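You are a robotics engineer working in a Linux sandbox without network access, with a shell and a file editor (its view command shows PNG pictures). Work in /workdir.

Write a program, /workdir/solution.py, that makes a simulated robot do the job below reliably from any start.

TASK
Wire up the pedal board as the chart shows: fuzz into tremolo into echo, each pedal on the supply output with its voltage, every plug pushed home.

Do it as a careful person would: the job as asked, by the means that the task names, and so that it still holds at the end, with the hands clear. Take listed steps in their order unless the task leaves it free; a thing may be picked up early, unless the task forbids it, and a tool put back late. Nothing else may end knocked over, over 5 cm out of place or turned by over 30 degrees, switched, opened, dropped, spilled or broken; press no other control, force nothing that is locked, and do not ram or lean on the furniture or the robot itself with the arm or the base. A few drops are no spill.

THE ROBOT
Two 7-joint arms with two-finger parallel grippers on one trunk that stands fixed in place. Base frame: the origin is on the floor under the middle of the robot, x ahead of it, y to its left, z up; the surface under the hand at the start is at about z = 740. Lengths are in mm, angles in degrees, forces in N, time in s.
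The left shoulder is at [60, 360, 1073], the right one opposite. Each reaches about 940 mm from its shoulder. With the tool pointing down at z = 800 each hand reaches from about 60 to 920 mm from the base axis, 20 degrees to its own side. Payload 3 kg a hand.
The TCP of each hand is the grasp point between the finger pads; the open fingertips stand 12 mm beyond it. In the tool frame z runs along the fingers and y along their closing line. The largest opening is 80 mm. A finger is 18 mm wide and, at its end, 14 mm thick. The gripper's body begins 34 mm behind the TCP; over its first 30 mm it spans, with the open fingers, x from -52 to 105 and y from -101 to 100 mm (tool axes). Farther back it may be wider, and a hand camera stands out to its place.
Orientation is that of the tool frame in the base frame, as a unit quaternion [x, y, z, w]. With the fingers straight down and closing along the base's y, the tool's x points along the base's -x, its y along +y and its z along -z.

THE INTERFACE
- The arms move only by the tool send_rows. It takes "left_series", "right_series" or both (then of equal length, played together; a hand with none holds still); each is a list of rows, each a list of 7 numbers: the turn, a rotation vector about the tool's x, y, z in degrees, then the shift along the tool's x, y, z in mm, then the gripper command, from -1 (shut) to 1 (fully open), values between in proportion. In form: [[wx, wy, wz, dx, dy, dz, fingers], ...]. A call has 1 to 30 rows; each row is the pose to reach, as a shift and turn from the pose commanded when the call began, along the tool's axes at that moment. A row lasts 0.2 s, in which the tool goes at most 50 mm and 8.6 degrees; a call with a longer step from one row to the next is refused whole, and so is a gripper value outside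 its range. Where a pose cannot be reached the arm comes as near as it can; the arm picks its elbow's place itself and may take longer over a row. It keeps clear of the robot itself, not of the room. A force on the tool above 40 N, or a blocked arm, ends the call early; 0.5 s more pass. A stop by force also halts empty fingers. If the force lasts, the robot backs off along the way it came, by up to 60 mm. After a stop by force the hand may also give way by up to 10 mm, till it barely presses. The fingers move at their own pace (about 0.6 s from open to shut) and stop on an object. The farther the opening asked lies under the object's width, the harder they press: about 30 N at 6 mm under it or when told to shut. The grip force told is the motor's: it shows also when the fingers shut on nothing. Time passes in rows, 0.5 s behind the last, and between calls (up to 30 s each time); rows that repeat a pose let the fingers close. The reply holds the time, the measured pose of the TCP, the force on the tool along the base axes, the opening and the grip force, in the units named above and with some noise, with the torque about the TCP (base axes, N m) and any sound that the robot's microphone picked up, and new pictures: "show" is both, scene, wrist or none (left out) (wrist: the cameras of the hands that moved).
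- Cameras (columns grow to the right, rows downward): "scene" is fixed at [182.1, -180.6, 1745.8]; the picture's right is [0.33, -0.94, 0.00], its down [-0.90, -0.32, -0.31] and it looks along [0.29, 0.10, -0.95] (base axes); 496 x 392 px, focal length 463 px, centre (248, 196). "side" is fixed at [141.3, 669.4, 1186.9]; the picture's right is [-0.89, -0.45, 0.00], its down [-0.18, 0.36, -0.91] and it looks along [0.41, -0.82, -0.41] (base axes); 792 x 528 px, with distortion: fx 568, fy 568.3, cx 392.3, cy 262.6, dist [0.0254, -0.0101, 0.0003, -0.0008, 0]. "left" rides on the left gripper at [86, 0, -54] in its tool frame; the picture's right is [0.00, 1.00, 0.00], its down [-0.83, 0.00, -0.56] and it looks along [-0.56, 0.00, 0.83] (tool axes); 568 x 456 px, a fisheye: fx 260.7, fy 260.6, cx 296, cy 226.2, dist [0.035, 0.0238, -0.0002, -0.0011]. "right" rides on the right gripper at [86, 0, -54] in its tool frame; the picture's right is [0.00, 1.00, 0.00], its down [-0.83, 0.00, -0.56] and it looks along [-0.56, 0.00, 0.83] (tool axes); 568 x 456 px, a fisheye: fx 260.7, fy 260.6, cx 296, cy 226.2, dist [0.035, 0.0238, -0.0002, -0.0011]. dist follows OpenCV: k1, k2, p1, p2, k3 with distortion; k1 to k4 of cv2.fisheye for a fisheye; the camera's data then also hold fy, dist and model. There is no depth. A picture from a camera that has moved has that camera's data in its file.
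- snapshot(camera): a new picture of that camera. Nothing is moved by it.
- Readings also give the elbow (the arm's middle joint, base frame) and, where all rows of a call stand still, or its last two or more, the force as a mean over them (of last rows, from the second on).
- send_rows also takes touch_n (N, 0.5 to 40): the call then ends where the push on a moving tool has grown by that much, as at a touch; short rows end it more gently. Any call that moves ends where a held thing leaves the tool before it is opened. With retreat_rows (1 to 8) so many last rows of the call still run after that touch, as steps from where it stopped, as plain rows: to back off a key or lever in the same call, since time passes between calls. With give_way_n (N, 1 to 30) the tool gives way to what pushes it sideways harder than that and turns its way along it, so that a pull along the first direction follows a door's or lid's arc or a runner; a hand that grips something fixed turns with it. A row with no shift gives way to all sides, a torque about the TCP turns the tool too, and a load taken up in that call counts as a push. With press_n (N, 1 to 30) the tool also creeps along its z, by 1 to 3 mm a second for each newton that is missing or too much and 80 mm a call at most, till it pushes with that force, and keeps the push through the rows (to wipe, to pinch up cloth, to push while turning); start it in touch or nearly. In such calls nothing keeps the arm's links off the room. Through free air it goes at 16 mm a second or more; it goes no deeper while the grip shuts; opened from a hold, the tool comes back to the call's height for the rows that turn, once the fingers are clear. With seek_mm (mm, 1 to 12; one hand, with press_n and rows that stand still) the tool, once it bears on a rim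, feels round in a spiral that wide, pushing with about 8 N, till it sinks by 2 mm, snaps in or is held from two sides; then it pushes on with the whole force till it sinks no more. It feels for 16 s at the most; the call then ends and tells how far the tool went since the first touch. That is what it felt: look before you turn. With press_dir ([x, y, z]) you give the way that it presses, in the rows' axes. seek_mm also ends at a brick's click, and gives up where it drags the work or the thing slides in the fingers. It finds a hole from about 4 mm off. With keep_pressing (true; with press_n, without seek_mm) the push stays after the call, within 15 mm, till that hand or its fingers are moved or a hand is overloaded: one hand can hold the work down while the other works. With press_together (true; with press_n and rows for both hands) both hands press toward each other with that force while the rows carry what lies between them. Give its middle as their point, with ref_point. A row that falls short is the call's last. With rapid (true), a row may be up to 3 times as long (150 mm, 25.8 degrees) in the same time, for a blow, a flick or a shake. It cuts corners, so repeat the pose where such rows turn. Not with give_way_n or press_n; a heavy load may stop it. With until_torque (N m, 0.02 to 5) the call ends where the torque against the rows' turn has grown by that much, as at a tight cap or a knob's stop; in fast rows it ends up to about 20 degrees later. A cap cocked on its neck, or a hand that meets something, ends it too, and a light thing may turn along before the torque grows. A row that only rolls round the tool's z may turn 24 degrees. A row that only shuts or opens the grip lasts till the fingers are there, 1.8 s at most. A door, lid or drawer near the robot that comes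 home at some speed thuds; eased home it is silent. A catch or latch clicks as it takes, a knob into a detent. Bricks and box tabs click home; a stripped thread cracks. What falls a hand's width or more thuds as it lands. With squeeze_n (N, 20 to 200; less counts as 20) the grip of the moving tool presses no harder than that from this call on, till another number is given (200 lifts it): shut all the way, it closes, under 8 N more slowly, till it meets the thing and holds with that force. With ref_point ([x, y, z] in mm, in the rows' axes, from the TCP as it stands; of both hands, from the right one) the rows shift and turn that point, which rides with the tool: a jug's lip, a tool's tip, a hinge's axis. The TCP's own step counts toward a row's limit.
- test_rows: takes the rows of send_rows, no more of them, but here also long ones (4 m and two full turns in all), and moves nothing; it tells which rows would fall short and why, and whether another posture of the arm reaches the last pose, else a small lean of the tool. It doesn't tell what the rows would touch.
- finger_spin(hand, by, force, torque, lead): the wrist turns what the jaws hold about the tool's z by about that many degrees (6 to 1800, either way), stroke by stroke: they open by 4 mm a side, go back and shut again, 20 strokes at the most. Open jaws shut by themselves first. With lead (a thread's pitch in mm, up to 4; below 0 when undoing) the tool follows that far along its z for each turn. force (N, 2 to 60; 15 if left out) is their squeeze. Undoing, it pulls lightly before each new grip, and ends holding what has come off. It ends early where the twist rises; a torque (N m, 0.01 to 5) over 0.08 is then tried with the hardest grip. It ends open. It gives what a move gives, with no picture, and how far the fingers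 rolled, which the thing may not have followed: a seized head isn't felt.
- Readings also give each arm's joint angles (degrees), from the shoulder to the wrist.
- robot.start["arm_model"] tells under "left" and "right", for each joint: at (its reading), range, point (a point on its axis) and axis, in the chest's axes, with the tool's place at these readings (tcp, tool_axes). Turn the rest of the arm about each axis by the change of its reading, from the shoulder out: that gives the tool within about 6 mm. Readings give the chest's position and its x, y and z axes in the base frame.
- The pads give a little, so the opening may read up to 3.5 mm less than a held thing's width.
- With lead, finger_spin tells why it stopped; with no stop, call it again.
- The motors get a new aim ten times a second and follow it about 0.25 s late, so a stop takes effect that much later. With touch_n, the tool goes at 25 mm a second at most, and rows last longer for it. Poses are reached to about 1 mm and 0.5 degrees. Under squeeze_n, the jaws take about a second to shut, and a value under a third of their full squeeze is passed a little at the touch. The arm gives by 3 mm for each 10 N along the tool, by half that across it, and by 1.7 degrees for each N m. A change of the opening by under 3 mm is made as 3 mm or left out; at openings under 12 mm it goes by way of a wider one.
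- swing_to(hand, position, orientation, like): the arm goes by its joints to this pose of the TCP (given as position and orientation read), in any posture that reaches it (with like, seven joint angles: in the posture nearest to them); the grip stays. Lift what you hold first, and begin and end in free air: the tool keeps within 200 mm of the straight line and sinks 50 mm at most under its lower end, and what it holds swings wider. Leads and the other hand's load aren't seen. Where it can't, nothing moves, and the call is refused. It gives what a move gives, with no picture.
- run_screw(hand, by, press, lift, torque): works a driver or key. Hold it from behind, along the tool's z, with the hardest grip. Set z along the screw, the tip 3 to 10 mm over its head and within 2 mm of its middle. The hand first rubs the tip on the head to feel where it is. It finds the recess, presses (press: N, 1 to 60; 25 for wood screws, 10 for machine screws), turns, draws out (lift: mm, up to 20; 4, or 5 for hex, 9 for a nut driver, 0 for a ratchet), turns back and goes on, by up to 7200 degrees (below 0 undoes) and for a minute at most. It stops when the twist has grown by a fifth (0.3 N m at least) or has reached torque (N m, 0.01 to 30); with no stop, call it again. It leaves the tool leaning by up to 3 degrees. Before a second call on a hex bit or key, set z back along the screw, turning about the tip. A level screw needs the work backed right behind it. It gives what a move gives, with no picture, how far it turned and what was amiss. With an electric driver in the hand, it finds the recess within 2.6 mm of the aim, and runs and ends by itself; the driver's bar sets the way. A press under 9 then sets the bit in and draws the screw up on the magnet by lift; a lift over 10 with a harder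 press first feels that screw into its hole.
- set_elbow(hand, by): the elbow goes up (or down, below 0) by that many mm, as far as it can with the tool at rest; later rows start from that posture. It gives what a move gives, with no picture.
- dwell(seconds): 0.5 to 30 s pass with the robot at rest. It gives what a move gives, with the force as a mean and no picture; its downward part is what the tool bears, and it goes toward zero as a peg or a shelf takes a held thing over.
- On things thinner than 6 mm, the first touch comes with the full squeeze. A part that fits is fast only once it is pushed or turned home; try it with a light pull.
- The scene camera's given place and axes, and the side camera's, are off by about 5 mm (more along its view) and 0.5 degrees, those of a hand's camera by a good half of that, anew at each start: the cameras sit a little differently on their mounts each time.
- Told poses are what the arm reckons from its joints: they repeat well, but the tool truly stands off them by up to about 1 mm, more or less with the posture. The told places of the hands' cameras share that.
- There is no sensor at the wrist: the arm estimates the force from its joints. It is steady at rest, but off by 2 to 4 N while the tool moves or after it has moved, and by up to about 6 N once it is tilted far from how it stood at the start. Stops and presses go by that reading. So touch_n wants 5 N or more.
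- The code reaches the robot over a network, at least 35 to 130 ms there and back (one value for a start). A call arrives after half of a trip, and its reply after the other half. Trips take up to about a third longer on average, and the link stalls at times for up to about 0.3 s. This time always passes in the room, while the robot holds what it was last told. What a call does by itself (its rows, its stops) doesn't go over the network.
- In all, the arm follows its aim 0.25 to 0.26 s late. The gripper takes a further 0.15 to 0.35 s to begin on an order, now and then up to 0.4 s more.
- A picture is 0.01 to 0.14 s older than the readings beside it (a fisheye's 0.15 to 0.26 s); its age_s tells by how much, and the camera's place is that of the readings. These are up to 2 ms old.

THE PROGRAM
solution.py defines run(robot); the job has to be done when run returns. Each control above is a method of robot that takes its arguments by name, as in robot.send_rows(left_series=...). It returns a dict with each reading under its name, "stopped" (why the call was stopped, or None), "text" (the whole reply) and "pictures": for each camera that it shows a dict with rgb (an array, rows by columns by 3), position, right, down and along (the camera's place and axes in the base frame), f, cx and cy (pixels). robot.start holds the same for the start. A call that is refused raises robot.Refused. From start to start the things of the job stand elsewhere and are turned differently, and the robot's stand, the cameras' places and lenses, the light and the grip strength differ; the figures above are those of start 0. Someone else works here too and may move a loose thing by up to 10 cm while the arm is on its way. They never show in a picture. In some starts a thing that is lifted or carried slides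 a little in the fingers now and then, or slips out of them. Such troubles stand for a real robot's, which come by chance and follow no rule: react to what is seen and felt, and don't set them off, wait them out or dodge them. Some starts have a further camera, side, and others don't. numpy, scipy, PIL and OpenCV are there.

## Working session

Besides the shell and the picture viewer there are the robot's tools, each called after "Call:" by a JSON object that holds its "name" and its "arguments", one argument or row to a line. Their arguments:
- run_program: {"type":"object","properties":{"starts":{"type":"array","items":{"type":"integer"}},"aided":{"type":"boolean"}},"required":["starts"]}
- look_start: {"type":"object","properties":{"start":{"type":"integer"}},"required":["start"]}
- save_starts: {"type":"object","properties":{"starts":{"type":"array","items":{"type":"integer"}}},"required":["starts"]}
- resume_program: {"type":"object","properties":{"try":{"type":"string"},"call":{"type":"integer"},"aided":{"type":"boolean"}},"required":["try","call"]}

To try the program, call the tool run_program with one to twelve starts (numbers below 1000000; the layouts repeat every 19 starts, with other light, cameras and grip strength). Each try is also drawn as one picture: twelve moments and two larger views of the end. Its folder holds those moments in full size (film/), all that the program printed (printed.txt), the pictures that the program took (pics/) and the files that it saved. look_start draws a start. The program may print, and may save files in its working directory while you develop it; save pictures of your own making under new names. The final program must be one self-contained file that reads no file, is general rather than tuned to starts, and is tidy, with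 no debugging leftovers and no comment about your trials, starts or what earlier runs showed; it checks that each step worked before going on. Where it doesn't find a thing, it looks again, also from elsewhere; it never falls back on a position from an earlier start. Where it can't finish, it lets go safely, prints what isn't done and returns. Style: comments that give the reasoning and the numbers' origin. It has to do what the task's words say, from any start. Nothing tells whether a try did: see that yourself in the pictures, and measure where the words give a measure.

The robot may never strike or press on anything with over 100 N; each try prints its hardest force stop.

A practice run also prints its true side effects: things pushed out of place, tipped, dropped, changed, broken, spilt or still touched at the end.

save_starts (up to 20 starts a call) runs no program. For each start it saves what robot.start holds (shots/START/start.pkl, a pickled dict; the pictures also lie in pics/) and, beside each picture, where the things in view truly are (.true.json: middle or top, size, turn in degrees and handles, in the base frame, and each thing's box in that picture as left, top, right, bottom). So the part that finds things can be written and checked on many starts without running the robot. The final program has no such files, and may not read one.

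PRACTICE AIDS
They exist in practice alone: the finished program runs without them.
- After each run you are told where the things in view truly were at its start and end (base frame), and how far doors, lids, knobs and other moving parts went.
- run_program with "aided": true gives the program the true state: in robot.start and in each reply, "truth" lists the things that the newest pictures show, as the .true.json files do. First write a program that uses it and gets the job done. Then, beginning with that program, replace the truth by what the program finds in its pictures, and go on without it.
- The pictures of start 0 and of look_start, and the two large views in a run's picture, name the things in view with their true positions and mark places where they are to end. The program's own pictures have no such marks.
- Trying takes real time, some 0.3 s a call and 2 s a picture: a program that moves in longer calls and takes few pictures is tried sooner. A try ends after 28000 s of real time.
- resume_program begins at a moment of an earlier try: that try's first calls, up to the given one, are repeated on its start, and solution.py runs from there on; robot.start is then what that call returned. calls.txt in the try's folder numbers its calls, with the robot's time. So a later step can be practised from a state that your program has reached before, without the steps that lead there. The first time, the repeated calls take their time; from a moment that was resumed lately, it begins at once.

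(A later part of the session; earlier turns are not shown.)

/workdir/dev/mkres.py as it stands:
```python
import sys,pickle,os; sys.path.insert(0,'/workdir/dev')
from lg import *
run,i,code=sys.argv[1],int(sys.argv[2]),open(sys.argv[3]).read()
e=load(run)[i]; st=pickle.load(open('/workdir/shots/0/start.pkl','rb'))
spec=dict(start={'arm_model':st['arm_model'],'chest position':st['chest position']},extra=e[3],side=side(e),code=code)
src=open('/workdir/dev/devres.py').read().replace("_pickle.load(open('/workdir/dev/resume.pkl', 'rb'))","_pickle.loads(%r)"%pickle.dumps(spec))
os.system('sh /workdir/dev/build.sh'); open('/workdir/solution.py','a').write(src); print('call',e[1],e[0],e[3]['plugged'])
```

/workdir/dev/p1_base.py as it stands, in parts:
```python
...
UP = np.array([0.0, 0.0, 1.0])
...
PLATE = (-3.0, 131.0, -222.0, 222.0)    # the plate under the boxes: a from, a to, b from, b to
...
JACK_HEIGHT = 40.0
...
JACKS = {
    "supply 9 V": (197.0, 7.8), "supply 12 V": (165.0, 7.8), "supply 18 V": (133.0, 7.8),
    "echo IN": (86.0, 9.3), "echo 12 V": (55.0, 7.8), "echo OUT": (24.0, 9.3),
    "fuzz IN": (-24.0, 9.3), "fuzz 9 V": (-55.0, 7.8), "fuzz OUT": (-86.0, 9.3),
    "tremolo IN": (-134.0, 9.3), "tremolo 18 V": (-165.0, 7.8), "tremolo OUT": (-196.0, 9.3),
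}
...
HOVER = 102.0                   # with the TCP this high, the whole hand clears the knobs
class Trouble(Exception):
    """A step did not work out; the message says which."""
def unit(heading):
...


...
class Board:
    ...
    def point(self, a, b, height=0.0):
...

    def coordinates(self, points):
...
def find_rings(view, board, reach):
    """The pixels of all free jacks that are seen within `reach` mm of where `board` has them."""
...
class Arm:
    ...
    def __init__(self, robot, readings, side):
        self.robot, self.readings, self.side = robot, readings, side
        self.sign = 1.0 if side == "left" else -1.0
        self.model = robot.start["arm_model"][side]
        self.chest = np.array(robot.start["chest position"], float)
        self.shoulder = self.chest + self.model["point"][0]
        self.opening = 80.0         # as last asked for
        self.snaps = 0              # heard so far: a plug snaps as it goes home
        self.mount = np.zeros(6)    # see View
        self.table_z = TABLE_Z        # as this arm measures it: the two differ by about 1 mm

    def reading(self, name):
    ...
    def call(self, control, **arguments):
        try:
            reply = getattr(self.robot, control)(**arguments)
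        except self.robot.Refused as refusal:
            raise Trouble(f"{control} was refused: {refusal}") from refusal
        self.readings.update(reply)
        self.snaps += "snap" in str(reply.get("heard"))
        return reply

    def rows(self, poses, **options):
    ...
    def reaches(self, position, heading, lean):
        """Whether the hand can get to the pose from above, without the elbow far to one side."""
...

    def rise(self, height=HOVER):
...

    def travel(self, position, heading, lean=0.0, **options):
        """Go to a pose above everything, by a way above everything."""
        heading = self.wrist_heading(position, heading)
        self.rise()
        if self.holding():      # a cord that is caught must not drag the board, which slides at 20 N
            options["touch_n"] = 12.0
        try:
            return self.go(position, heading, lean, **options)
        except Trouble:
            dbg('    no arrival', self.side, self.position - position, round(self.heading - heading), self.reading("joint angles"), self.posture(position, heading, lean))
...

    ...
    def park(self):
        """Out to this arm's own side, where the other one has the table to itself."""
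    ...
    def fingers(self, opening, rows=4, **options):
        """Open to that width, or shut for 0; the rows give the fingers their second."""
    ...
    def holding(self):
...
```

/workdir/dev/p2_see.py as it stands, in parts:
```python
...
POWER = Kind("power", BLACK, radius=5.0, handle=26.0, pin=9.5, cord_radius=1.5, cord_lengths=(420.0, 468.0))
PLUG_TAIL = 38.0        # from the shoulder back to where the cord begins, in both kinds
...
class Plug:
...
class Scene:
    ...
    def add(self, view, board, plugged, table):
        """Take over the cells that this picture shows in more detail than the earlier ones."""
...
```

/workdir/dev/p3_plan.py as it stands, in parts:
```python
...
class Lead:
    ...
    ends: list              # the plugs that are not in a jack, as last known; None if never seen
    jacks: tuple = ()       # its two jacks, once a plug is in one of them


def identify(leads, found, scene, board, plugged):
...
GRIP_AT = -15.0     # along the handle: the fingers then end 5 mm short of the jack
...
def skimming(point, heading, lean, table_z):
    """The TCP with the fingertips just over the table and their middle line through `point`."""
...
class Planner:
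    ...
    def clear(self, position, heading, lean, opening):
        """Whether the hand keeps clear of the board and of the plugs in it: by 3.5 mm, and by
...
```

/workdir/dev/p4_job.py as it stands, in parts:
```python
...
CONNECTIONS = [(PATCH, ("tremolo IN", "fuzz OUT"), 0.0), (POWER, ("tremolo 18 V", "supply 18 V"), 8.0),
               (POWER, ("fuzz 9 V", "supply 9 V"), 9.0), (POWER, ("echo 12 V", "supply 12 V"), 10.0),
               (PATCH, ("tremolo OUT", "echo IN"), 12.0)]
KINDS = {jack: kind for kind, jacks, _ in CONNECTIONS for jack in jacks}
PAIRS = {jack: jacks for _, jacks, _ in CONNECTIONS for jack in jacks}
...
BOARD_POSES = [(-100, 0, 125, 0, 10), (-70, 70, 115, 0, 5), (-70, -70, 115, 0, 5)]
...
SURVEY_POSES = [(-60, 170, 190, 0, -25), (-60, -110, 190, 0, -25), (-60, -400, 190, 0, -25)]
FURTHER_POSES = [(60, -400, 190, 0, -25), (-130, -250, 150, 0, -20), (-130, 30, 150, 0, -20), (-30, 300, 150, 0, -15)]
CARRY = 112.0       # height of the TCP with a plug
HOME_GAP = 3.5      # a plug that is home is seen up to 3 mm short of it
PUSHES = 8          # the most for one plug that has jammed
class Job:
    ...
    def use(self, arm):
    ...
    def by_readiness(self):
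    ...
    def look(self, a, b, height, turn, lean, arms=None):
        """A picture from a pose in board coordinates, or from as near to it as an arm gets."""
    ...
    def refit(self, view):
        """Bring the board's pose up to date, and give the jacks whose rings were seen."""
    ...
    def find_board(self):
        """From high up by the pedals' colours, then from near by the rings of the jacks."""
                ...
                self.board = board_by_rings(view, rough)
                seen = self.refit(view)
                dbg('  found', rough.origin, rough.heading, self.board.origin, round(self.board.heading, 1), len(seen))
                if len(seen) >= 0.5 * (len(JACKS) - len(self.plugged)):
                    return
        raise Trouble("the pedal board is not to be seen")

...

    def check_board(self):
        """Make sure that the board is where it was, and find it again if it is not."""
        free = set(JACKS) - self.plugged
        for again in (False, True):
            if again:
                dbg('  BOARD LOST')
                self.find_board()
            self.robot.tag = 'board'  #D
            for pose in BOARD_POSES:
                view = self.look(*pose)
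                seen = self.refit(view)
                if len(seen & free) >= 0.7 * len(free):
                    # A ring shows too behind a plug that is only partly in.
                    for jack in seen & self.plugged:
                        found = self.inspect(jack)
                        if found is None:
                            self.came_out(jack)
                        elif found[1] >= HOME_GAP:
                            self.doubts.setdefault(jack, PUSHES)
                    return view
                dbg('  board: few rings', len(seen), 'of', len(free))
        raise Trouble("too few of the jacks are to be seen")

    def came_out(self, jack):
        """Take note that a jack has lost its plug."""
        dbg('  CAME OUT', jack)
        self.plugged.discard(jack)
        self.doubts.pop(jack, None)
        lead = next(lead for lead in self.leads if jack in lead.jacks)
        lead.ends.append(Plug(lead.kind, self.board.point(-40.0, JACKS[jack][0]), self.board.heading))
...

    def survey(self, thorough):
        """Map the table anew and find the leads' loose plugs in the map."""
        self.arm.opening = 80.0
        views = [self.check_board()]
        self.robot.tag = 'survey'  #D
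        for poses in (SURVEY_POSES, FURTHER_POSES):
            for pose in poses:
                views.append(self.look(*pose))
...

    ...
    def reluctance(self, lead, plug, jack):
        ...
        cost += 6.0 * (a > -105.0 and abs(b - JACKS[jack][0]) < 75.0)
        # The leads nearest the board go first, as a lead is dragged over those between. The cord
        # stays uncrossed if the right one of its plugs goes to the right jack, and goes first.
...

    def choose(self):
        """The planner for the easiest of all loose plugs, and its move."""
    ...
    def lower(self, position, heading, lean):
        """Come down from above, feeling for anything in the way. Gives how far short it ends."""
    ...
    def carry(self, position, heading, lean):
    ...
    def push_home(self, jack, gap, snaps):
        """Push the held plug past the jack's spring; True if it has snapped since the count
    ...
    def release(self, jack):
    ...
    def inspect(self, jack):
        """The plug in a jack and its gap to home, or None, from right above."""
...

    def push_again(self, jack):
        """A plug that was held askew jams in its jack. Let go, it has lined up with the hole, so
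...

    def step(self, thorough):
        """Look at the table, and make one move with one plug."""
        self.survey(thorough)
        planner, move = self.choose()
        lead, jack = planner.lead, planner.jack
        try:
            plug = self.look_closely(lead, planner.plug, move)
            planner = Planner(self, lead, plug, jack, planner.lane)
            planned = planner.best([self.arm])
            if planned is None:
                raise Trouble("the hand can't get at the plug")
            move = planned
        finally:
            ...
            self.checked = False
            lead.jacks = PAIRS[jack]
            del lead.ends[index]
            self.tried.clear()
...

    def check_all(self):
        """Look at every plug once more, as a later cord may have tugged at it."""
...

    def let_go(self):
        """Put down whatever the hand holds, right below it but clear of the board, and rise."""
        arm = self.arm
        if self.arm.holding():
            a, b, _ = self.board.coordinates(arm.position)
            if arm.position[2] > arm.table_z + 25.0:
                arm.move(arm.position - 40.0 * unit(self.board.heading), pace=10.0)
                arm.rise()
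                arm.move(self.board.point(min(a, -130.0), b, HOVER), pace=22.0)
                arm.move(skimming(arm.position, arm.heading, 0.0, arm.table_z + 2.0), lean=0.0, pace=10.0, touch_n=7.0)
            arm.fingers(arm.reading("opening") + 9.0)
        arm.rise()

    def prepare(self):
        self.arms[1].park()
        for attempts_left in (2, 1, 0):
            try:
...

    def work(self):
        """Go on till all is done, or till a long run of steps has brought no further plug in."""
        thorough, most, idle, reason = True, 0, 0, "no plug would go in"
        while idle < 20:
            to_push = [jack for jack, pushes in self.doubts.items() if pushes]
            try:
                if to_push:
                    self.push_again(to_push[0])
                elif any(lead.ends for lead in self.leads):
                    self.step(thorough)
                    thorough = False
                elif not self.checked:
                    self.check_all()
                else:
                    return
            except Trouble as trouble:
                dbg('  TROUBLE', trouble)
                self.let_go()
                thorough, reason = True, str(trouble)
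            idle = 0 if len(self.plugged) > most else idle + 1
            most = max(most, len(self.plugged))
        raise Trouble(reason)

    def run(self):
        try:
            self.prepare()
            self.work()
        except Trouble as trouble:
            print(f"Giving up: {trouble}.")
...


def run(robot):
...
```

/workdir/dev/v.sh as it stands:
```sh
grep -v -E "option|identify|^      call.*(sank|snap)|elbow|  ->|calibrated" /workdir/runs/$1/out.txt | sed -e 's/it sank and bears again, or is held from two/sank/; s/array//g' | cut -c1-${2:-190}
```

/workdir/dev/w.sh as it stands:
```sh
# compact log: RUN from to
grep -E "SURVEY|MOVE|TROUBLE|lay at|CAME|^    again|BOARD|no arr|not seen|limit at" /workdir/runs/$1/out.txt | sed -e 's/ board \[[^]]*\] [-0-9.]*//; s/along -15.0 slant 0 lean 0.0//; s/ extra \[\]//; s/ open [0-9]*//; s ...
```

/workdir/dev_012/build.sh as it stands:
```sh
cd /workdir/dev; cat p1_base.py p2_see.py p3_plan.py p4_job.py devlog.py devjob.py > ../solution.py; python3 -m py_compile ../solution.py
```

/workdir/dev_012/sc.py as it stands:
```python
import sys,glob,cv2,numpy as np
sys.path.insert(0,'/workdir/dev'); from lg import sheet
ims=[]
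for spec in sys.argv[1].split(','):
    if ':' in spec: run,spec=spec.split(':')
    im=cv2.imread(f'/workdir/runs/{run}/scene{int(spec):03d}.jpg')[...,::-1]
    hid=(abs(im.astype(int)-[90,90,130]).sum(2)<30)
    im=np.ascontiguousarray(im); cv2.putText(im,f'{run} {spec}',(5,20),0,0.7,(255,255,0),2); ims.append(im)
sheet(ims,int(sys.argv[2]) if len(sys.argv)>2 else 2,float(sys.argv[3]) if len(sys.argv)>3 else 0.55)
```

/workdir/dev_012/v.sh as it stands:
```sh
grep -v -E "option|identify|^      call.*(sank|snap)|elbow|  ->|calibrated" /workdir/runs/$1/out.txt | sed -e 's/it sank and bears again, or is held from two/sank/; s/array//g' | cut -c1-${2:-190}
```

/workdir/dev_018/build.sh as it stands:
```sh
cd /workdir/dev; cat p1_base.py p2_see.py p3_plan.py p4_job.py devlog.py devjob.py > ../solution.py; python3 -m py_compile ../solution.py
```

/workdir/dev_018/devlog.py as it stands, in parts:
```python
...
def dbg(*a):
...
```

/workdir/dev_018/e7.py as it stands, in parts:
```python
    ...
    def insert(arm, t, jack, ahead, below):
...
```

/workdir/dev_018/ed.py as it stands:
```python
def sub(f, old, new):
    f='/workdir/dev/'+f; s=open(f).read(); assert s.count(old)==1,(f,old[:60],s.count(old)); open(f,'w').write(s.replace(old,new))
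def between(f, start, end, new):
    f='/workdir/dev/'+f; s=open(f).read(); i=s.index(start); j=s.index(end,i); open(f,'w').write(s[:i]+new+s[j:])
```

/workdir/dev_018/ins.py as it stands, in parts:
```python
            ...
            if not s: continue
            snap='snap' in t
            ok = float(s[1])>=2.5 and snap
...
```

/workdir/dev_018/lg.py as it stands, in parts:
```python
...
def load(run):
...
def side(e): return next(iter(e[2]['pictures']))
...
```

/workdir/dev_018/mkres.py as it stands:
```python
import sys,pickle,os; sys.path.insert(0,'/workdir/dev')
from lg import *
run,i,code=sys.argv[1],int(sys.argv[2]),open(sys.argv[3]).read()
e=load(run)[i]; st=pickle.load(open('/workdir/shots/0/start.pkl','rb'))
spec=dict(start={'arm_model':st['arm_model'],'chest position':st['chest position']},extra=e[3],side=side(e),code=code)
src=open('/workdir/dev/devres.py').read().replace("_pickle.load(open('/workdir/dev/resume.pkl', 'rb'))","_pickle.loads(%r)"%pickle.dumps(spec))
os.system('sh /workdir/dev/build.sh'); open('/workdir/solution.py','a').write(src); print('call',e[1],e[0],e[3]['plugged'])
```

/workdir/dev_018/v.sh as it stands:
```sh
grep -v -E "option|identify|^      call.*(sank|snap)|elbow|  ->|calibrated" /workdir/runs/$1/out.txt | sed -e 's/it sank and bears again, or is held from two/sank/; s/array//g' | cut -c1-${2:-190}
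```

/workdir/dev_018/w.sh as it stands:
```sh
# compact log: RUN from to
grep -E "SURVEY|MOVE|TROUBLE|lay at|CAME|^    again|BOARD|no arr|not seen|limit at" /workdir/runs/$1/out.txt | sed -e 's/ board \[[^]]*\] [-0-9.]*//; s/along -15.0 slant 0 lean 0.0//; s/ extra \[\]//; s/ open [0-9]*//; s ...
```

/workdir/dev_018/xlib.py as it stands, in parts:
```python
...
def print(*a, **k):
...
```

```bash
cd /workdir/dev; grep -h found ../runs/019_*/out.txt; sh w.sh 019_start52 1 70 150 | grep -v "^S"; python3 lg.py 019_start55 0,1,2,3,4,5 3 0.6
```

```text
  found [585.5 -37.8 740. ] 7.5 [566.  -36.8 740.1] 6.8 12
  found [560. -85. 740.] 0.0 [544.  -79.3 740. ] 1.2 10
  found [665.   58.4 740. ] 1.5 [647.8  56.7 740. ] 2.0 6
  found [625.   66.6 740. ] -1.5 [605.3  69.2 740.1] -2.1 3
  found [570.2  65.3 740. ] 4.5 [554.9  63.6 739.4] 4.8 3
  found [675.   5. 740.] 0.0 [655.1   9.7 740.1] -2.5 12
  found [640.2 -55.3 740. ] -4.5 [624.6 -49.6 740. ] -3.8 3
  found [640.2 -55.3 740. ] -4.5 [624.7 -49.5 740. ] -3.8 3
  found [640.2 -55.3 740. ] -4.5 [625.3 -50.7 740. ] -4.2 4
  found [640.2 -50.3 740. ] -4.5 [625.4 -50.6 740. ] -4.2 4
  found [640.2 -55.3 740. ] -4.5 [624.4 -49.7 740. ] -3.8 3
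  found [640.2 -55.3 740. ] -4.5 [624.7 -49.5 740. ] -3.9 3
  found [640.2 -50.3 740. ] -4.5 [625.2 -50.7 740. ] -4.2 4
  found [640.2 -55.3 740. ] -4.5 [625.1 -49.7 740. ] -3.8 3
  found [515.   86.6 740. ] -1.5 [502.3  84.6 740. ] -2.8 11
 M left lay aside patch (-57,199,88) -> tremolo IN cost 5.4 along -15.0 slant -135 lean 10.0 
    lay at (-167,192,120)
 M right plug in patch (-101,208,88) -> tremolo IN cost 1.2 along -15.0 slant 0 lean 10.0 
 M right lay aside patch (-183,157,97) -> fuzz OUT cost 4.0 along 15.0 slant 0 lean 0.0 
    lay at (-159,174,90)
 M right plug in patch (-171,178,75) -> fuzz OUT cost 0.5  
 M right lay aside power (-79,129,108) -> tremolo 18 V cost 4.5 along -15.0 slant -135 lean 0.0 
    lay at (-152,147,150)
 M right plug in power (-151,145,148) -> tremolo 18 V cost 0.0  
    lay at (-124,160,0)
 M right plug in power (-146,97,107) -> tremolo 18 V cost 0.0  
 M right plug in power (-146,24,53) -> supply 18 V cost 3.9  
 M right plug in patch (-206,123,71) -> tremolo OUT cost 0.2  
 M right plug in patch (-251,103,99) -> echo IN cost 0.5  
 M right plug in power (-290,-359,161) -> fuzz 9 V cost 0.0  
 M left plug in power (-273,-383,-124) -> supply 9 V cost 0.0  
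 M right plug in power (-196,-200,124) -> echo 12 V cost 0.0  
 M right lay aside power (-150,24,79) -> supply 12 V cost 5.6 along -34.0 slant 0 lean 0.0 
    lay at (-172,92,60)
    no arrival right [ 21.  -38.7   1.3] 9 [ 46.   28.6   0.1 115.   -0.4  36.2 -24.6] [ 50.   30.8  -0.  111.4  -0.   37.8 -12.5]
  TROUBLE the right hand did not arrive: stopped in row 4 (right hand): the force on the tool changed by as much as was asked; the commanded pose now 
  BOARD LOST
 M left sweep power (-100,34,76) -> supply 12 V cost 6.3 along -13.0 slant -75 lean 0.0 [-34.    0.3   0. ]
  TROUBLE no loose plug is in sight and within reach
  TROUBLE no loose plug is in sight and within reach
  TROUBLE no loose plug is in sight and within reach
  TROUBLE no loose plug is in sight and within reach
 M left lay aside power (-128,39,81) -> supply 12 V cost 7.9 along -9.0 slant 0 lean 0.0 
    lay at (-172,92,60)
    no arrival left [  8.3 -12.    2. ] 3 [ 36.4   8.1  -6.7 149.8   2.6  21.7  88.4] [ 28.3   6.9   0.  151.9   0.   21.2  86.2]
  TROUBLE the left hand did not arrive: stopped in row 5 (left hand): the force on the tool changed by as much as was asked; the commanded pose now li
  BOARD LOST
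 M left lay aside power (-108,102,45) -> supply 12 V cost 5.0 along 4.75 slant 0 lean 10.0 
    lay at (-105,140,0)
 M right plug in power (-108,145,3) -> supply 12 V cost 0.0  
```

View /workdir/view/a.png

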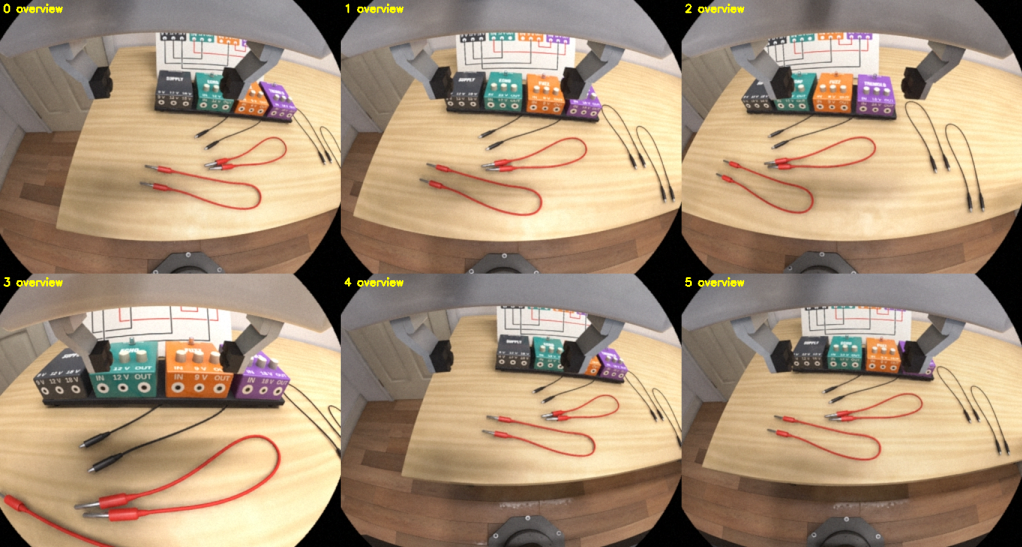

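```bash
cd /workdir/dev; ls ../runs/019_start52 | grep scene | tr '\n' ' '; python3 sc.py 019_start52:n10,n11,n12,n13,n14,n15,n16,n20 2 0.65 1000; grep -A12 "MOVE.*lay aside power (-150,24" ../runs/019_start52/out.txt | cut -c1-200
```

```text
scene026.jpg scene031.jpg scene037.jpg scene042.jpg scene048.jpg scene053.jpg scene059.jpg scene065.jpg scene071.jpg scene077.jpg scene083.jpg scene093.jpg scene099.jpg scene105.jpg scene121.jpg scene130.jpg scene138.jpg scene146.jpg scene154.jpg scene162.jpg scene178.jpg scene183.jpg   MOVE 1244 right lay aside power (-150,24,79) -> supply 12 V cost 5.6 along -34.0 slant 0 lean 0.0 open 16 
    grasp short 1.5 width 5.5 force [ 0.4 -0.4  4. ] [-26.5  -2.4  -7.7] yaw -21 tilt 108
    lay at (-172,92,60)
      call 393 send_rows t 1258.2  | stopped in row 4 (right hand): the force on the tool changed by as much as was asked; the commanded pose now lies on the row's lin
    no arrival right [ 21.  -38.7   1.3] 9 [ 46.   28.6   0.1 115.   -0.4  36.2 -24.6] [ 50.   30.8  -0.  111.4  -0.   37.8 -12.5]
  TROUBLE the right hand did not arrive: stopped in row 4 (right hand): the force on the tool changed by as much as was asked; the commanded pose now lies on the row's line, as far along as the tool g
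  board: few rings 0 of 3
  board: few rings 0 of 3
  board: few rings 0 of 3
  BOARD LOST
  found [625.   66.6 740. ] -1.5 [605.3  69.2 740.1] -2.1 3
      swung [-37.7 -22.1  -1.2 144.8  -0.6  57.2 -38.7]
      swung [-40.  -22.1   0.9 144.6   0.4  57.4 -39.4]
```

View /workdir/view/a.png

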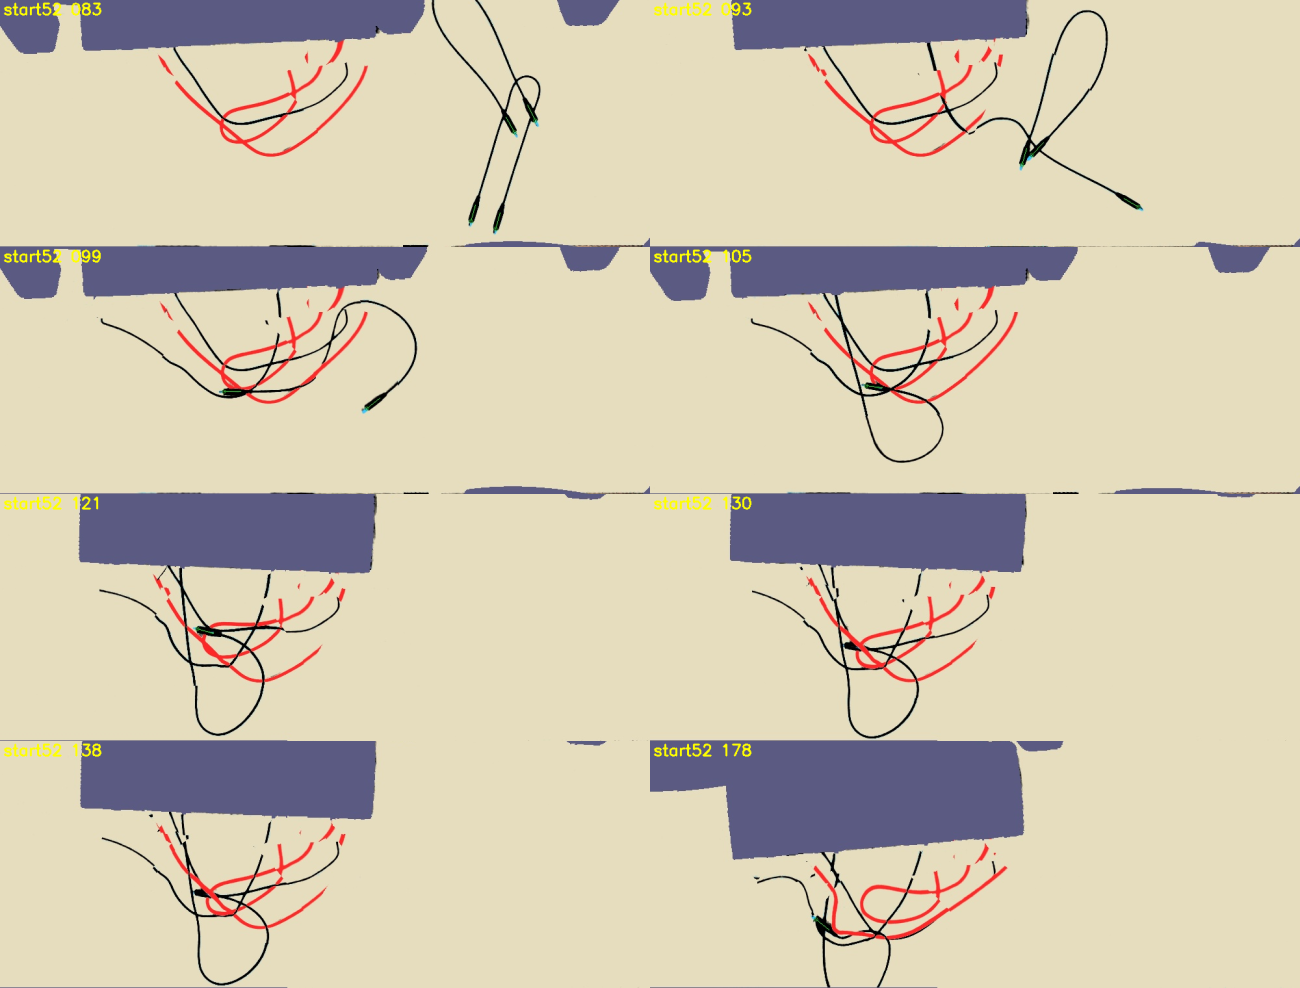

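```bash
cd /workdir/runs; for r in 019_*; do echo $r $(stat -c %y $r/out.txt | cut -c12-19) $(stat -c %y $r/film.png | cut -c12-19) $(tail -1 $r/out.txt | cut -c1-70); done; cd ../dev; for s in 53 42 46 56; do echo == $s; sh w.sh 019_start$s 1 70 110 | grep -v "^S" | sed 's/ cost / /; s/along -15.0 //' ; done; python3 ins.py 019
```

```text
019_start42 10:39:01 00:00:00 END plugged 10 doubts {} clock 1050 pics 118
019_start46 10:36:57 00:00:00 END plugged 10 doubts {} clock 938 pics 108
019_start52 10:54:17 00:00:00 END plugged 10 doubts {} clock 1753 pics 196
019_start53 10:39:55 00:00:00 END plugged 10 doubts {} clock 1281 pics 113
019_start55 10:18:45 00:00:00 END plugged 0 doubts {} clock 93 pics 35
019_start56 10:35:50 00:00:00 END plugged 10 doubts {} clock 887 pics 96
== 53
 M left plug in patch (-150,232,104) -> tremolo IN 0.0  
 M right plug in patch (-207,213,108) -> fuzz OUT 0.2  
 M right lay aside patch (-162,141,108) -> tremolo OUT 6.3 along -34.0 slant 0 lean 0.0 
    lay at (-139,155,90)
 M right plug in patch (-147,164,108) -> tremolo OUT 0.0  
 M right plug in patch (-214,116,119) -> echo IN 0.2  
 M right lay aside power (-96,164,94) -> tremolo 18 V 4.4 slant 30 lean -10.0 
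    lay at (-152,227,150)
 M right sweep power (-60,174,121) -> tremolo 18 V 5.1 along -13.0 slant -125 lean 20.0 [-63.7   6.4   0.
 M right plug in power (-162,248,134) -> tremolo 18 V 0.0  
 M right plug in power (-98,207,132) -> supply 18 V 0.5 slant -15 lean 0.0 
 M right plug in power (-192,-315,-169) -> fuzz 9 V 0.0  
 M right lay aside power (-195,-388,-125) -> supply 9 V 3.0 slant -180 lean 0.0 
    lay at (-187,-312,-120)
 M left plug in power (-197,-311,-151) -> supply 9 V 0.0  
 M right plug in power (-155,-394,-171) -> echo 12 V 0.0  
 M right plug in power (-145,-393,-78) -> supply 12 V 0.0  
== 42
 M left plug in patch (-90,177,65) -> tremolo IN 0.7 slant -15 lean 0.0 
 M right plug in patch (-129,192,75) -> fuzz OUT 0.2  
 M right lay aside power (-94,55,101) -> tremolo 18 V 4.4 slant 30 lean -10.0 
    lay at (-147,132,120)
 M right sweep power (-54,66,112) -> tremolo 18 V 4.8 along -13.0 slant -105 lean 20.0 [-72.  -17.3   0. 
 M right plug in power (-142,134,104) -> tremolo 18 V 0.0  
 M right plug in power (-117,67,116) -> supply 18 V 0.0  
 M right drag patch (-228,31,95) -> tremolo OUT 8.7 along -78.0 slant 1 lean 0.0 [110.5  20.5   0. ]
 M right plug in patch (-103,37,63) -> tremolo OUT 0.0  
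 M right plug in patch (-239,37,103) -> echo IN 0.2  
 M right plug in power (-250,-329,175) -> fuzz 9 V 0.4 slant 0 lean 10.0 
 M right lay aside power (-251,-382,-110) -> supply 9 V 3.8 slant -180 lean 20.0 
    lay at (-200,-375,-90)
 M right plug in power (-200,-374,-79) -> supply 9 V 0.0  
 M right plug in power (-263,-419,149) -> echo 12 V 0.4 slant 0 lean 10.0 
 M right lay aside power (-270,-365,-106) -> supply 12 V 4.3 slant -165 lean 20.0 
    lay at (-180,-275,-90)
 M right plug in power (-176,-274,-69) -> supply 12 V 0.0  
== 46
 M right plug in patch (-105,123,88) -> tremolo IN 0.2  
 M right lay aside patch (-166,117,95) -> fuzz OUT 5.5 along -34.0 slant 0 lean 0.0 
    lay at (-140,135,90)
 M right plug in patch (-136,135,93) -> fuzz OUT 0.0  
 M right lay aside power (-96,33,91) -> tremolo 18 V 4.4 slant 30 lean -10.0 
    lay at (-152,107,150)
 M right sweep power (-58,40,115) -> tremolo 18 V 4.9 along -13.0 slant -105 lean 20.0 [-72.6 -14.4   0. 
 M right plug in power (-146,113,101) -> tremolo 18 V 0.0  
 M right plug in power (-120,42,105) -> supply 18 V 0.0  
 M right plug in patch (-185,137,87) -> tremolo OUT 0.5  
 M right plug in patch (-225,74,88) -> echo IN 0.2  
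 M right plug in power (-202,-336,-170) -> fuzz 9 V 0.4 slant 0 lean 10.0 
 M right plug in power (-198,-399,-119) -> supply 9 V 2.8  
 M right plug in power (-98,-411,-172) -> echo 12 V 0.0  
 M right plug in power (-103,-396,-75) -> supply 12 V 0.0  
== 56
 M left plug in patch (-117,70,91) -> tremolo IN 0.5 slant -15 lean 0.0 
 M right plug in patch (-167,65,88) -> fuzz OUT 0.5  
 M right plug in power (-132,-14,82) -> tremolo 18 V 0.0  
 M right plug in power (-93,-19,83) -> supply 18 V 2.8  
 M right plug in patch (-200,27,76) -> tremolo OUT 0.5  
 M right plug in patch (-248,14,87) -> echo IN 0.5  
    again echo IN 11.6 [-11.2   0.4   7. ] yaw 0 tilt 90 [-1.9 -1.4  0.3]
 M left plug in power (-201,-408,164) -> fuzz 9 V 0.0  
 M left plug in power (-175,-393,-99) -> supply 9 V 0.0  
    no arrival left [0.8 9.7 1.7] 2 [  42.6   80.3   68.2   53.8  -69.1   78.9 -102.1] [  72.5   63.7    0.   
 M left plug in power (-200,-488,166) -> echo 12 V 0.3  
 M left plug in power (-162,-376,-95) -> supply 12 V 0.0  
patch 0.0 19 19 depths no snap [10.7, 17.0, 17.9, 18.0, 18.0, 18.1, 18.2, 18.6, 19.0, 19.1, 19.2, 19.3, 19.4, 19.4, 19.6, 19.7, 19.9, 20.0, 20.3] snap []
patch 10.0 1 1 depths no snap [18.6] snap []
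power 0.0 28 28 depths no snap [3.1, 3.4, 3.5, 3.9, 4.0, 4.1, 4.7, 4.7, 5.1, 5.3, 5.6, 5.7, 5.8, 6.3, 6.4, 6.7, 8.6] snap [7.8, 8.0, 8.4, 8.7, 8.8, 8.9, 9.2, 9.2, 10.5, 10.5, 10.7]
power 10.0 3 3 depths no snap [3.4, 4.0, 5.9] snap []
```

```bash
cd /workdir/dev; grep -A8 "MOVE.*plug in power (-151,145" ../runs/019_start52/out.txt | cut -c1-150 | head -5; python3 - <<'E'
from ed import *
sub('p4_job.py','''                seen = self.refit(view)
                dbg('  found', rough.origin, rough.heading, self.board.origin, round(self.board.heading, 1), len(seen))
                if len(seen) >= 0.5 * (len(JACKS) - len(self.plugged)):
                    return
''','''                dbg('  found', rough.origin, rough.heading, self.board.origin, round(self.board.heading, 1), len(find_rings(view, self.board, 9.0)))
                if len(find_rings(view, self.board, 9.0)) >= 0.4 * (len(JACKS) - len(self.plugged)):
                    return
''')
between('p4_job.py','    def check_board(self):','    def came_out','''    def check_board(self):
        """Make sure that the board is where it was, and find it again if it is not."""
        free = set(JACKS) - self.plugged
        for again in (False, True):
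            if again:
                dbg('  BOARD LOST')
                self.find_board()
            self.robot.tag = 'board'  #D
            seen = set()
            for pose in BOARD_POSES:
                view = self.look(*pose)
                seen |= self.refit(view)
                # A board that is shifted by one jack would still show some rings in place.
                if len(seen & free) >= (0.4 if again else 0.65) * len(free):
                    for jack in seen & self.plugged:
                        self.check_plug(jack)
                    return view
                dbg('  board: few rings', len(seen), 'of', len(free))
        raise Trouble("too few of the jacks are to be seen")

    def check_plug(self, jack):
        """A jack shows its ring if its plug is out, but also if that is only partly in."""
        found = self.inspect(jack)
        if found is None:
            self.came_out(jack)
        elif found[1] >= HOME_GAP:
            self.doubts.setdefault(jack, PUSHES)

''')
sub('p4_job.py','FURTHER_POSES = [(60, -400, 190, 0, -25), ','FURTHER_POSES = [(60, -400, 190, 0, -25), (-40, -620, 190, 0, -25),\n                 ')
sub('p4_job.py','''        # The leads nearest the board go first''','''        # The bend of a folded lead takes along any light plug that lies in it.
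        for other in self.lying:
            offset = other.point(GRIP_AT) - (plug.shoulder + mate.shoulder) / 2
            cost += 5.0 * (other.kind is lead.kind is POWER and other not in lead.ends
                           and -260.0 < offset @ unit(plug.heading) < 0.0 and abs(offset @ unit(plug.heading + 90.0)) < 45.0)
        # The leads nearest the board go first''')
sub('p1_base.py','''        if self.holding():      # a cord that is caught must not drag the board, which slides at 20 N
            options["touch_n"] = 12.0
''','''        options.update(self.guard())
''')
sub('p1_base.py','''    def rise(self, height=HOVER):
        if self.position[2] < self.table_z + height - 3.0:
            self.move(np.r_[self.position[:2], self.table_z + height], pace=25.0)
''','''    def guard(self):
        """A move with a plug stops if a cord is caught, before that can drag the board along."""
        return {"touch_n": 8.0} if self.holding() else {}

    def rise(self, height=HOVER):
        if self.position[2] < self.table_z + height - 3.0:
            if self.move(np.r_[self.position[:2], self.table_z + height], pace=25.0, **self.guard())["stopped"]:
                raise Trouble(f"the {self.side} hand is held back")
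''')
between('p4_job.py','    def push_again(self, jack):','    def step(self','''    def take_in_jack(self, jack, arms):
        """Shut the fingers on the plug in a jack. Gives its gap to home, or None if it is gone."""
        self.check_board()
        if jack not in self.plugged:
            return None
        kind = KINDS[jack]
        # If cords hide the plug, the fingers feel for it halfway between loose and home.
        plug, gap = self.inspect(jack) or (Plug(kind, self.board.point(-5.0, JACKS[jack][0], JACK_HEIGHT), self.board.heading), 4.0)
        position = plug.point(GRIP_AT) + 7.0 * UP
        arm, lean = next(((arm, lean) for lean in (0.0, 10.0) for arm in arms
                          if arm.reaches(position, plug.heading, lean)), (arms[0], 0.0))
        self.use(arm)
        arm.opening = 2 * kind.radius + 8.0
        if self.lower(position, plug.heading, lean) > 3.0:
            raise Trouble("the fingers came down on something")
        # A side load would bind the pin in the jack, so the hand gives way as the fingers shut.
        arm.fingers(0.0, rows=10, give_way_n=1.0)
        dbg('    again', jack, arm.reading('opening'), self.inhand(plug), arm.reading('wrist_force'))
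        if arm.holding():
            return gap
        self.release(jack)
        self.came_out(jack)
        return None

    def push_again(self, jack):
        """A plug that was held askew jams in its jack. Let go, it has lined up with the hole, so
        take it anew and push."""
        self.doubts[jack] -= 1
        gap = self.take_in_jack(jack, self.by_readiness())
        if gap is not None:
            if self.push_home(jack, gap, self.arm.snaps) or gap < 1.0:
                del self.doubts[jack]
            self.release(jack)

    def haul_out(self, lead):
        """Free a plug that is buried under other cords: take its lead out of the jack again, and
        draw it away to the free table at the right till the buried end follows."""
        (jack,), arm = self.plugged.intersection(lead.jacks), self.arms[1]
        self.tried.clear()
        dbg('  HAUL', jack)
        if self.take_in_jack(jack, [arm]) is None:
            return
        # A plug comes out at 6 to 10 N.
        if arm.move(arm.position - (lead.kind.pin + 8.0) * unit(self.board.heading), pace=2.0, touch_n=14.0)["stopped"]:
            self.release(jack)
            self.doubts[jack] = PUSHES
            return
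        self.came_out(jack)
        _, start, _ = self.table.coordinates(arm.position)
        # A cord's length past the last jack and its hanging cord.
        end = self.table.coordinates(self.board.origin)[1] - PLATE[3] - 90.0 - lead.kind.cord_lengths[0]
        for along, turn in ((start - 60.0, -45.0), (end, -90.0)):
            self.carry(self.table.point(120.0, along, CARRY), self.table.heading + turn, 0.0)
        lead.ends = [Plug(lead.kind, np.r_[arm.position[:2], arm.table_z] + along * unit(arm.heading), arm.heading + turn)
                     for along, turn in ((-GRIP_AT, 0.0), (-PLUG_TAIL - lead.kind.cord_lengths[0], 180.0))]
        self.let_go()

''')
between('p4_job.py','    def let_go(self):','    def prepare','''    def let_go(self):
        """Put down whatever the hand holds, if it can where it came from, and rise."""
        arm = self.arm
        if arm.holding():
            if self.tried:
                if self.board.coordinates(arm.position)[0] > -60.0 and arm.position[2] > arm.table_z + 25.0:
                    arm.move(arm.position - 40.0 * unit(self.board.heading), pace=5.0, touch_n=8.0)
                with contextlib.suppress(Trouble):
                    move = self.tried[-1]
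                    arm.travel(np.r_[move.position[:2], arm.table_z + HOVER], move.heading, move.lean, pace=22.0)
            arm.move(skimming(arm.position, arm.heading, arm.lean, arm.table_z + 2.0), pace=10.0, touch_n=7.0)
            arm.fingers(arm.reading("opening") + 9.0)
        with contextlib.suppress(Trouble):
            arm.rise()

''')
between('p4_job.py','    def work(self):','    def run(self):','''    def work(self):
        """Go on till all is done, or till a long run of steps has brought no further plug in."""
        thorough, most, idle, reason = True, 0, 0, "no plug would go in"
        while idle < 30:
            to_push = [jack for jack, pushes in self.doubts.items() if pushes]
            stuck = [lead for lead in self.leads if lead.jacks and lead.ends and lead.setbacks >= 6]
            try:
                if to_push:
                    self.push_again(to_push[0])
                elif stuck:
                    stuck[0].setbacks = 0
                    self.haul_out(stuck[0])
                elif any(lead.ends for lead in self.leads):
                    self.step(thorough)
                    thorough = False
                elif not self.checked:
                    self.check_all()
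                else:
                    return
            except Trouble as trouble:
                dbg('  TROUBLE', trouble)
                self.let_go()
                thorough, reason = True, str(trouble)
            idle = 0 if len(self.plugged) > most else idle + 1
            most = max(most, len(self.plugged))
        raise Trouble(reason)

''')
sub('p3_plan.py','''    jacks: tuple = ()       # its two jacks, once a plug is in one of them
''','''    jacks: tuple = ()       # its two jacks, once a plug is in one of them
    setbacks: int = 0       # a measure of how much has failed since then
''')
sub('p4_job.py','''        self.survey(thorough)
        planner, move = self.choose()
        lead, jack = planner.lead, planner.jack
''','''        self.survey(thorough)
        try:
            planner, move = self.choose()
        except Trouble:
            for lead in self.leads:
                lead.setbacks += 3
            raise
        lead, jack = planner.lead, planner.jack
        lead.setbacks += 1 + (move.cost > 5.0)
''')
sub('p4_job.py','''            lead.jacks = PAIRS[jack]
''','''            lead.jacks, lead.setbacks = PAIRS[jack], 0
''')
E
sh build.sh; python3 lg.py 019_start52 | tr -d "' " | cut -c1300-1700; python3 - <<'E'
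import sys; sys.path.insert(0,'/workdir/dev')
from lg import *
L=load('019_start52'); print([(i,e[0],side(e)[0],e[1],len(e[3].get('plugged',[]))) for i,e in enumerate(L)][100:108])
E
```

```text
  MOVE 475 right plug in power (-151,145,148) -> tremolo 18 V cost 0.0 along -15.0 slant 0 lean 0.0 open 16 
    grasp short -0.0 width 8.5 force [ 0.4 -0.2 -0.7] [-3.3  1.   9.1] yaw -1 tilt 90
    pre [-3.9 -0.8  8.7] yaw 0 tilt 90 8.5 [ 0.2 -0.8 -0.1] [ 47.8  39.8 -23.3 110.2  25.6  35.4   6.1]
    seek depth 6.7 off [-2.8  0.3  3.8] 0
      push 13.0 -2.8 F [-13.4   0.   -1.2] 0
79,board,r,294),(80,survey,l,298),(81,survey,l,299),(82,survey,r,301),(83,close,r,304),(84,jack,r,312),(85,board,r,323),(86,survey,l,326),(87,survey,l,327),(88,survey,r,329),(89,survey,r,330),(90,survey,r,331),(91,survey,r,332),(92,survey,l,335),(93,close,l,337),(94,jack,l,345),(95,board,l,354),(96,survey,l,355),(97,survey,l,356),(98,survey,r,358),(99,close,r,360),(100,jack,r,368),(101,board,r,376)
[(100, 'jack', 'r', 368, 8), (101, 'board', 'r', 376, 8), (102, 'survey', 'l', 380, 9), (103, 'survey', 'l', 381, 9), (104, 'survey', 'r', 383, 9), (105, 'close', 'r', 387, 9), (106, 'board', 'r', 399, 9), (107, 'board', 'r', 400, 9)]
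```

```bash
cd /workdir/dev; grep -n "def haul_out\|def take_in_jack\|def check_plug\|def guard\|setbacks" p*.py; sed -i "s/snap='snap' in t/snap='snap |' in t or ' snap' in t.replace('no snap','')/" ins.py; python3 ins.py 019 | cut -c1-160 | head -4
cat > /tmp/code.py <<'E'
job.plugged.add('echo 12 V')
for lead,(k,jacks,_) in zip(job.leads,CONNECTIONS):
    lead.jacks=jacks; lead.ends=[]
    if 'echo 12 V' in jacks: lead.ends=[Plug(POWER,job.board.point(-150,24,5),job.board.heading+79)]; lead.setbacks=0; L=lead
job.survey(True)
L.setbacks=6
job.work()
job.let_go(); job.arm.park(); job.final()
E
python3 mkres.py 019_start52 101 /tmp/code.py
```

```text
p1_base.py:427:    def guard(self):
p3_plan.py:8:    setbacks: int = 0       # a measure of how much has failed since then
p4_job.py:117:    def check_plug(self, jack):
p4_job.py:417:    def take_in_jack(self, jack, arms):
p4_job.py:451:    def haul_out(self, lead):
p4_job.py:481:                lead.setbacks += 3
p4_job.py:484:        lead.setbacks += 1 + (move.cost > 5.0)
p4_job.py:503:            lead.jacks, lead.setbacks = PAIRS[jack], 0
p4_job.py:552:            stuck = [lead for lead in self.leads if lead.jacks and lead.ends and lead.setbacks >= 6]
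p4_job.py:557:                    stuck[0].setbacks = 0
52 o r tremolo18V sl 0 ln 0.0 sh -0.0 w 8.5 ('[-3.9 -0.8 8.7]', '0', '90') ('6.7', '[-2.8 0.3 3.8]', '0') [('16.0', '1.3', '0')]  
56 a r echoIN sl 0 ln 0.0 sh 0.1 w 11.6 ('[-10. 0.5 8.3]', '-5', '96') ('10.7', '[-19.3 -0.5 -1.3]', '0') [('16.0', '-8.8', '0')]  sank
patch 0.0 19 18 depths no snap [10.7, 17.0, 17.9, 18.0, 18.0, 18.1, 18.2, 18.6, 19.0, 19.1, 19.2, 19.3, 19.4, 19.4, 19.6, 19.7, 19.9, 20.0, 20.3] snap []
patch 10.0 1 1 depths no snap [18.6] snap []
call 376 board {'supply 9 V', 'tremolo OUT', 'echo IN', 'supply 18 V', 'fuzz 9 V', 'tremolo 18 V', 'tremolo IN', 'fuzz OUT'}
```

Call:
{"name": "resume_program", "arguments": {
  "try": "019_start52",
  "call": 376,
  "aided": true
}}

```text
start 52: the program ran to its end; ended at 1614 s after 111 calls; force stops 0; side effects: none; picture: runs/020_start52/film.png
truly, at the start (base frame, mm): red patch lead middle [570.0, 122.0, 745.0]; red patch plug middle [546.0, 258.0, 746.0], turned -176.0 degrees; red patch plug middle [585.0, 259.0, 746.0], turned -180.0 degrees; red patch lead middle [381.0, 45.0, 744.0]; red patch plug middle [403.0, 182.0, 746.0], turned 162.0 degrees; red patch plug middle [441.0, 169.0, 747.0], turned 159.0 degrees; black power lead middle [650.0, -318.0, 743.0]; black power plug middle [541.0, -402.0, 748.0], turned -89.0 degrees; black power plug middle [524.0, -370.0, 746.0], turned -44.0 degrees; black power lead middle [503.0, -372.0, 743.0]; black power plug middle [375.0, -352.0, 745.0], turned -107.0 degrees; black power plug middle [387.0, -314.0, 745.0], turned -108.0 degrees; black power lead middle [615.0, 42.0, 744.0]; black power plug middle [515.0, 139.0, 745.0], turned -137.0 degrees; black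 power plug middle [569.0, 175.0, 745.0], turned -160.0 degrees; pedal board middle [714.0, 57.0, 780.0], turned -88.0 degrees
truly, at the end (base frame, mm): red patch lead middle [552.0, -5.0, 754.0]; red patch plug middle [654.0, -75.0, 780.0], turned 91.0 degrees; red patch plug middle [652.0, -27.0, 780.0], turned 93.0 degrees; red patch lead middle [536.0, -1.0, 763.0]; red patch plug middle [645.0, 145.0, 780.0], turned 92.0 degrees; red patch plug middle [657.0, -136.0, 780.0], turned 92.0 degrees; black power lead middle [536.0, 123.0, 757.0]; black power plug middle [636.0, 114.0, 780.0], turned 95.0 degrees; black power plug middle [631.0, 224.0, 780.0], turned -85.0 degrees; black power lead middle [550.0, 109.0, 765.0]; black power plug middle [630.0, 256.0, 780.0], turned -87.0 degrees; black power plug middle [641.0, 4.0, 780.0], turned 92.0 degrees; black power lead middle [572.0, 38.0, 756.0]; black power plug middle [645.0, -106.0, 780.0], turned -88.0 degrees; black power plug middle [633.0, 192.0, 780.0], turned -87.0 degrees
```

```bash
cd /workdir/dev; sh v.sh 020_start52 150 | grep -v "INSPECT\|swung" | head -50; python3 sc.py 020_start52:n0,n1,n2,n-1 2 0.6 1150
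```

```text
SURVEY 1262 pic 9 board [651.2  60.4] 2.5 o (-149,28,79) extra []
  HAUL echo 12 V
    again echo 12 V 8.8 [-2.4 -0.9  6.3] yaw 15 tilt 87 [ 0.2 -1.2  1.4]
      call 25 send_rows t 1295.1 pop | 
  CAME OUT echo 12 V
SURVEY 1393 pic 20 board [651.8  60.4] 2.5 o (-232,-741,-93) (-184,-234,81) extra []
  MOVE 1410 right plug in power (-232,-738,-92) -> echo 12 V cost 0.0 along -15.0 slant 0 lean 0.0 open 16 
    grasp short 0.3 width 8.5 force [1.4 0.9 0.8] [-3.  -0.6  9.5] yaw 0 tilt 90
    pre [-2.6 -1.  10.3] yaw 1 tilt 90 8.5 [-2.9 -0.3  0.6] [35.6 54.   6.4 78.1 -7.1 48.7 41.2]
    seek depth 9.6 off [ 0.1 -0.5  0.7] 1
SURVEY 1507 pic 26 board [651.7  60.7] 2.6 o (-190,-214,177) extra []
  MOVE 1522 right plug in power (-188,-214,177) -> supply 12 V cost 0.4 along -15.0 slant 0 lean 10.0 open 16 
    grasp short -0.5 width 8.5 force [-0.8 -0.6  0.1] [-3.4  0.5 10.9] yaw -1 tilt 90
    pre [-3.1 -0.7 11.3] yaw 0 tilt 90 8.5 [-0.6 -1.7  1. ] [ 62.3  69.1 -25.4  56.7  20.8  51.3  39.1]
    seek depth 9.8 off [ 0.3 -0.6  0.7] 1
END plugged 10 doubts {} clock 1614 pics 40
```

View /workdir/view/a.png

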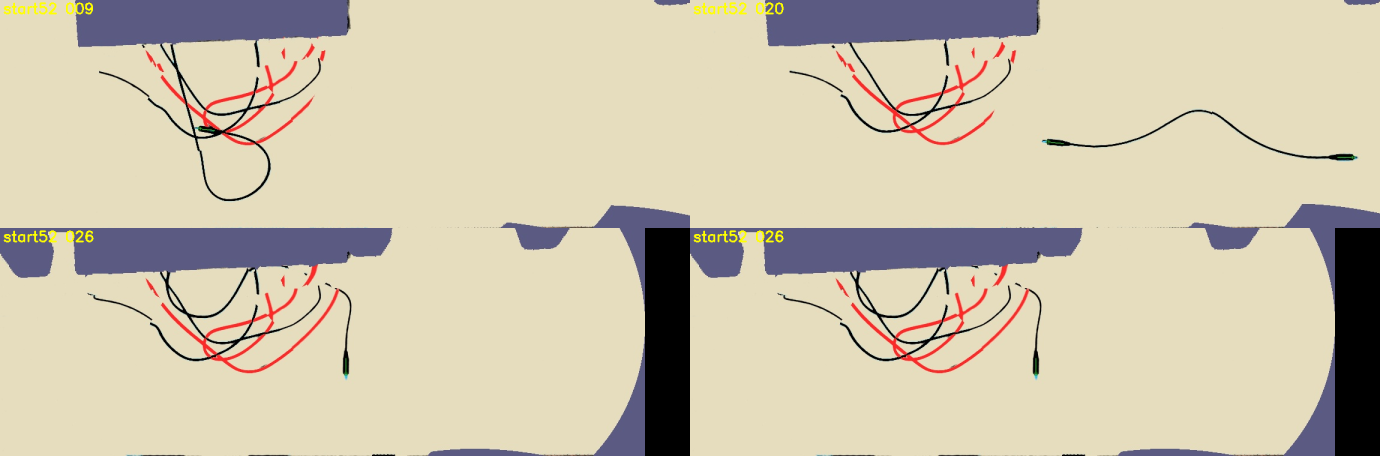

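```bash
cd /workdir/dev; python3 - <<'E'
from ed import *
sub('p1_base.py','''        self.snaps = 0              # heard so far: a plug snaps as it goes home
''','''        self.snaps = 0              # heard so far: a plug snaps as it goes home,
        self.popped = False         # and pops as it comes out
''')
sub('p1_base.py','''        self.snaps += "snap" in str(reply.get("heard"))
''','''        self.snaps += "snap" in str(reply.get("heard"))
        self.popped |= "pop" in str(reply.get("heard"))
''')
sub('p4_job.py','''        self.came_out(jack)
        _, start, _''','''        self.came_out(jack)
        arm.popped = False
        _, start, _''')
sub('p4_job.py','''        self.arm.opening = 80.0
        self.check_board()
        for jack in sorted''','''        self.arm.opening = 80.0
        self.check_board()
        for arm in self.arms:
            arm.popped = False
        for jack in sorted''')
sub('p4_job.py','''                if to_push:
                    self.push_again(to_push[0])
''','''                if to_push:
                    self.push_again(to_push[0])
                elif any(arm.popped for arm in self.arms):
                    self.check_all()
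''')
sub('p4_job.py','''        # The bend of a folded lead''','''        # Of two plugs far apart, the farther one would be carried across the other.
        own, other = np.linalg.norm([plug.shoulder, mate.shoulder] - self.board.jack(jack), axis=1)
        cost += max(own - other - 50.0, 0.0) / 50.0
        # The bend of a folded lead''')
E
sh build.sh
```

```text
(no output)
```

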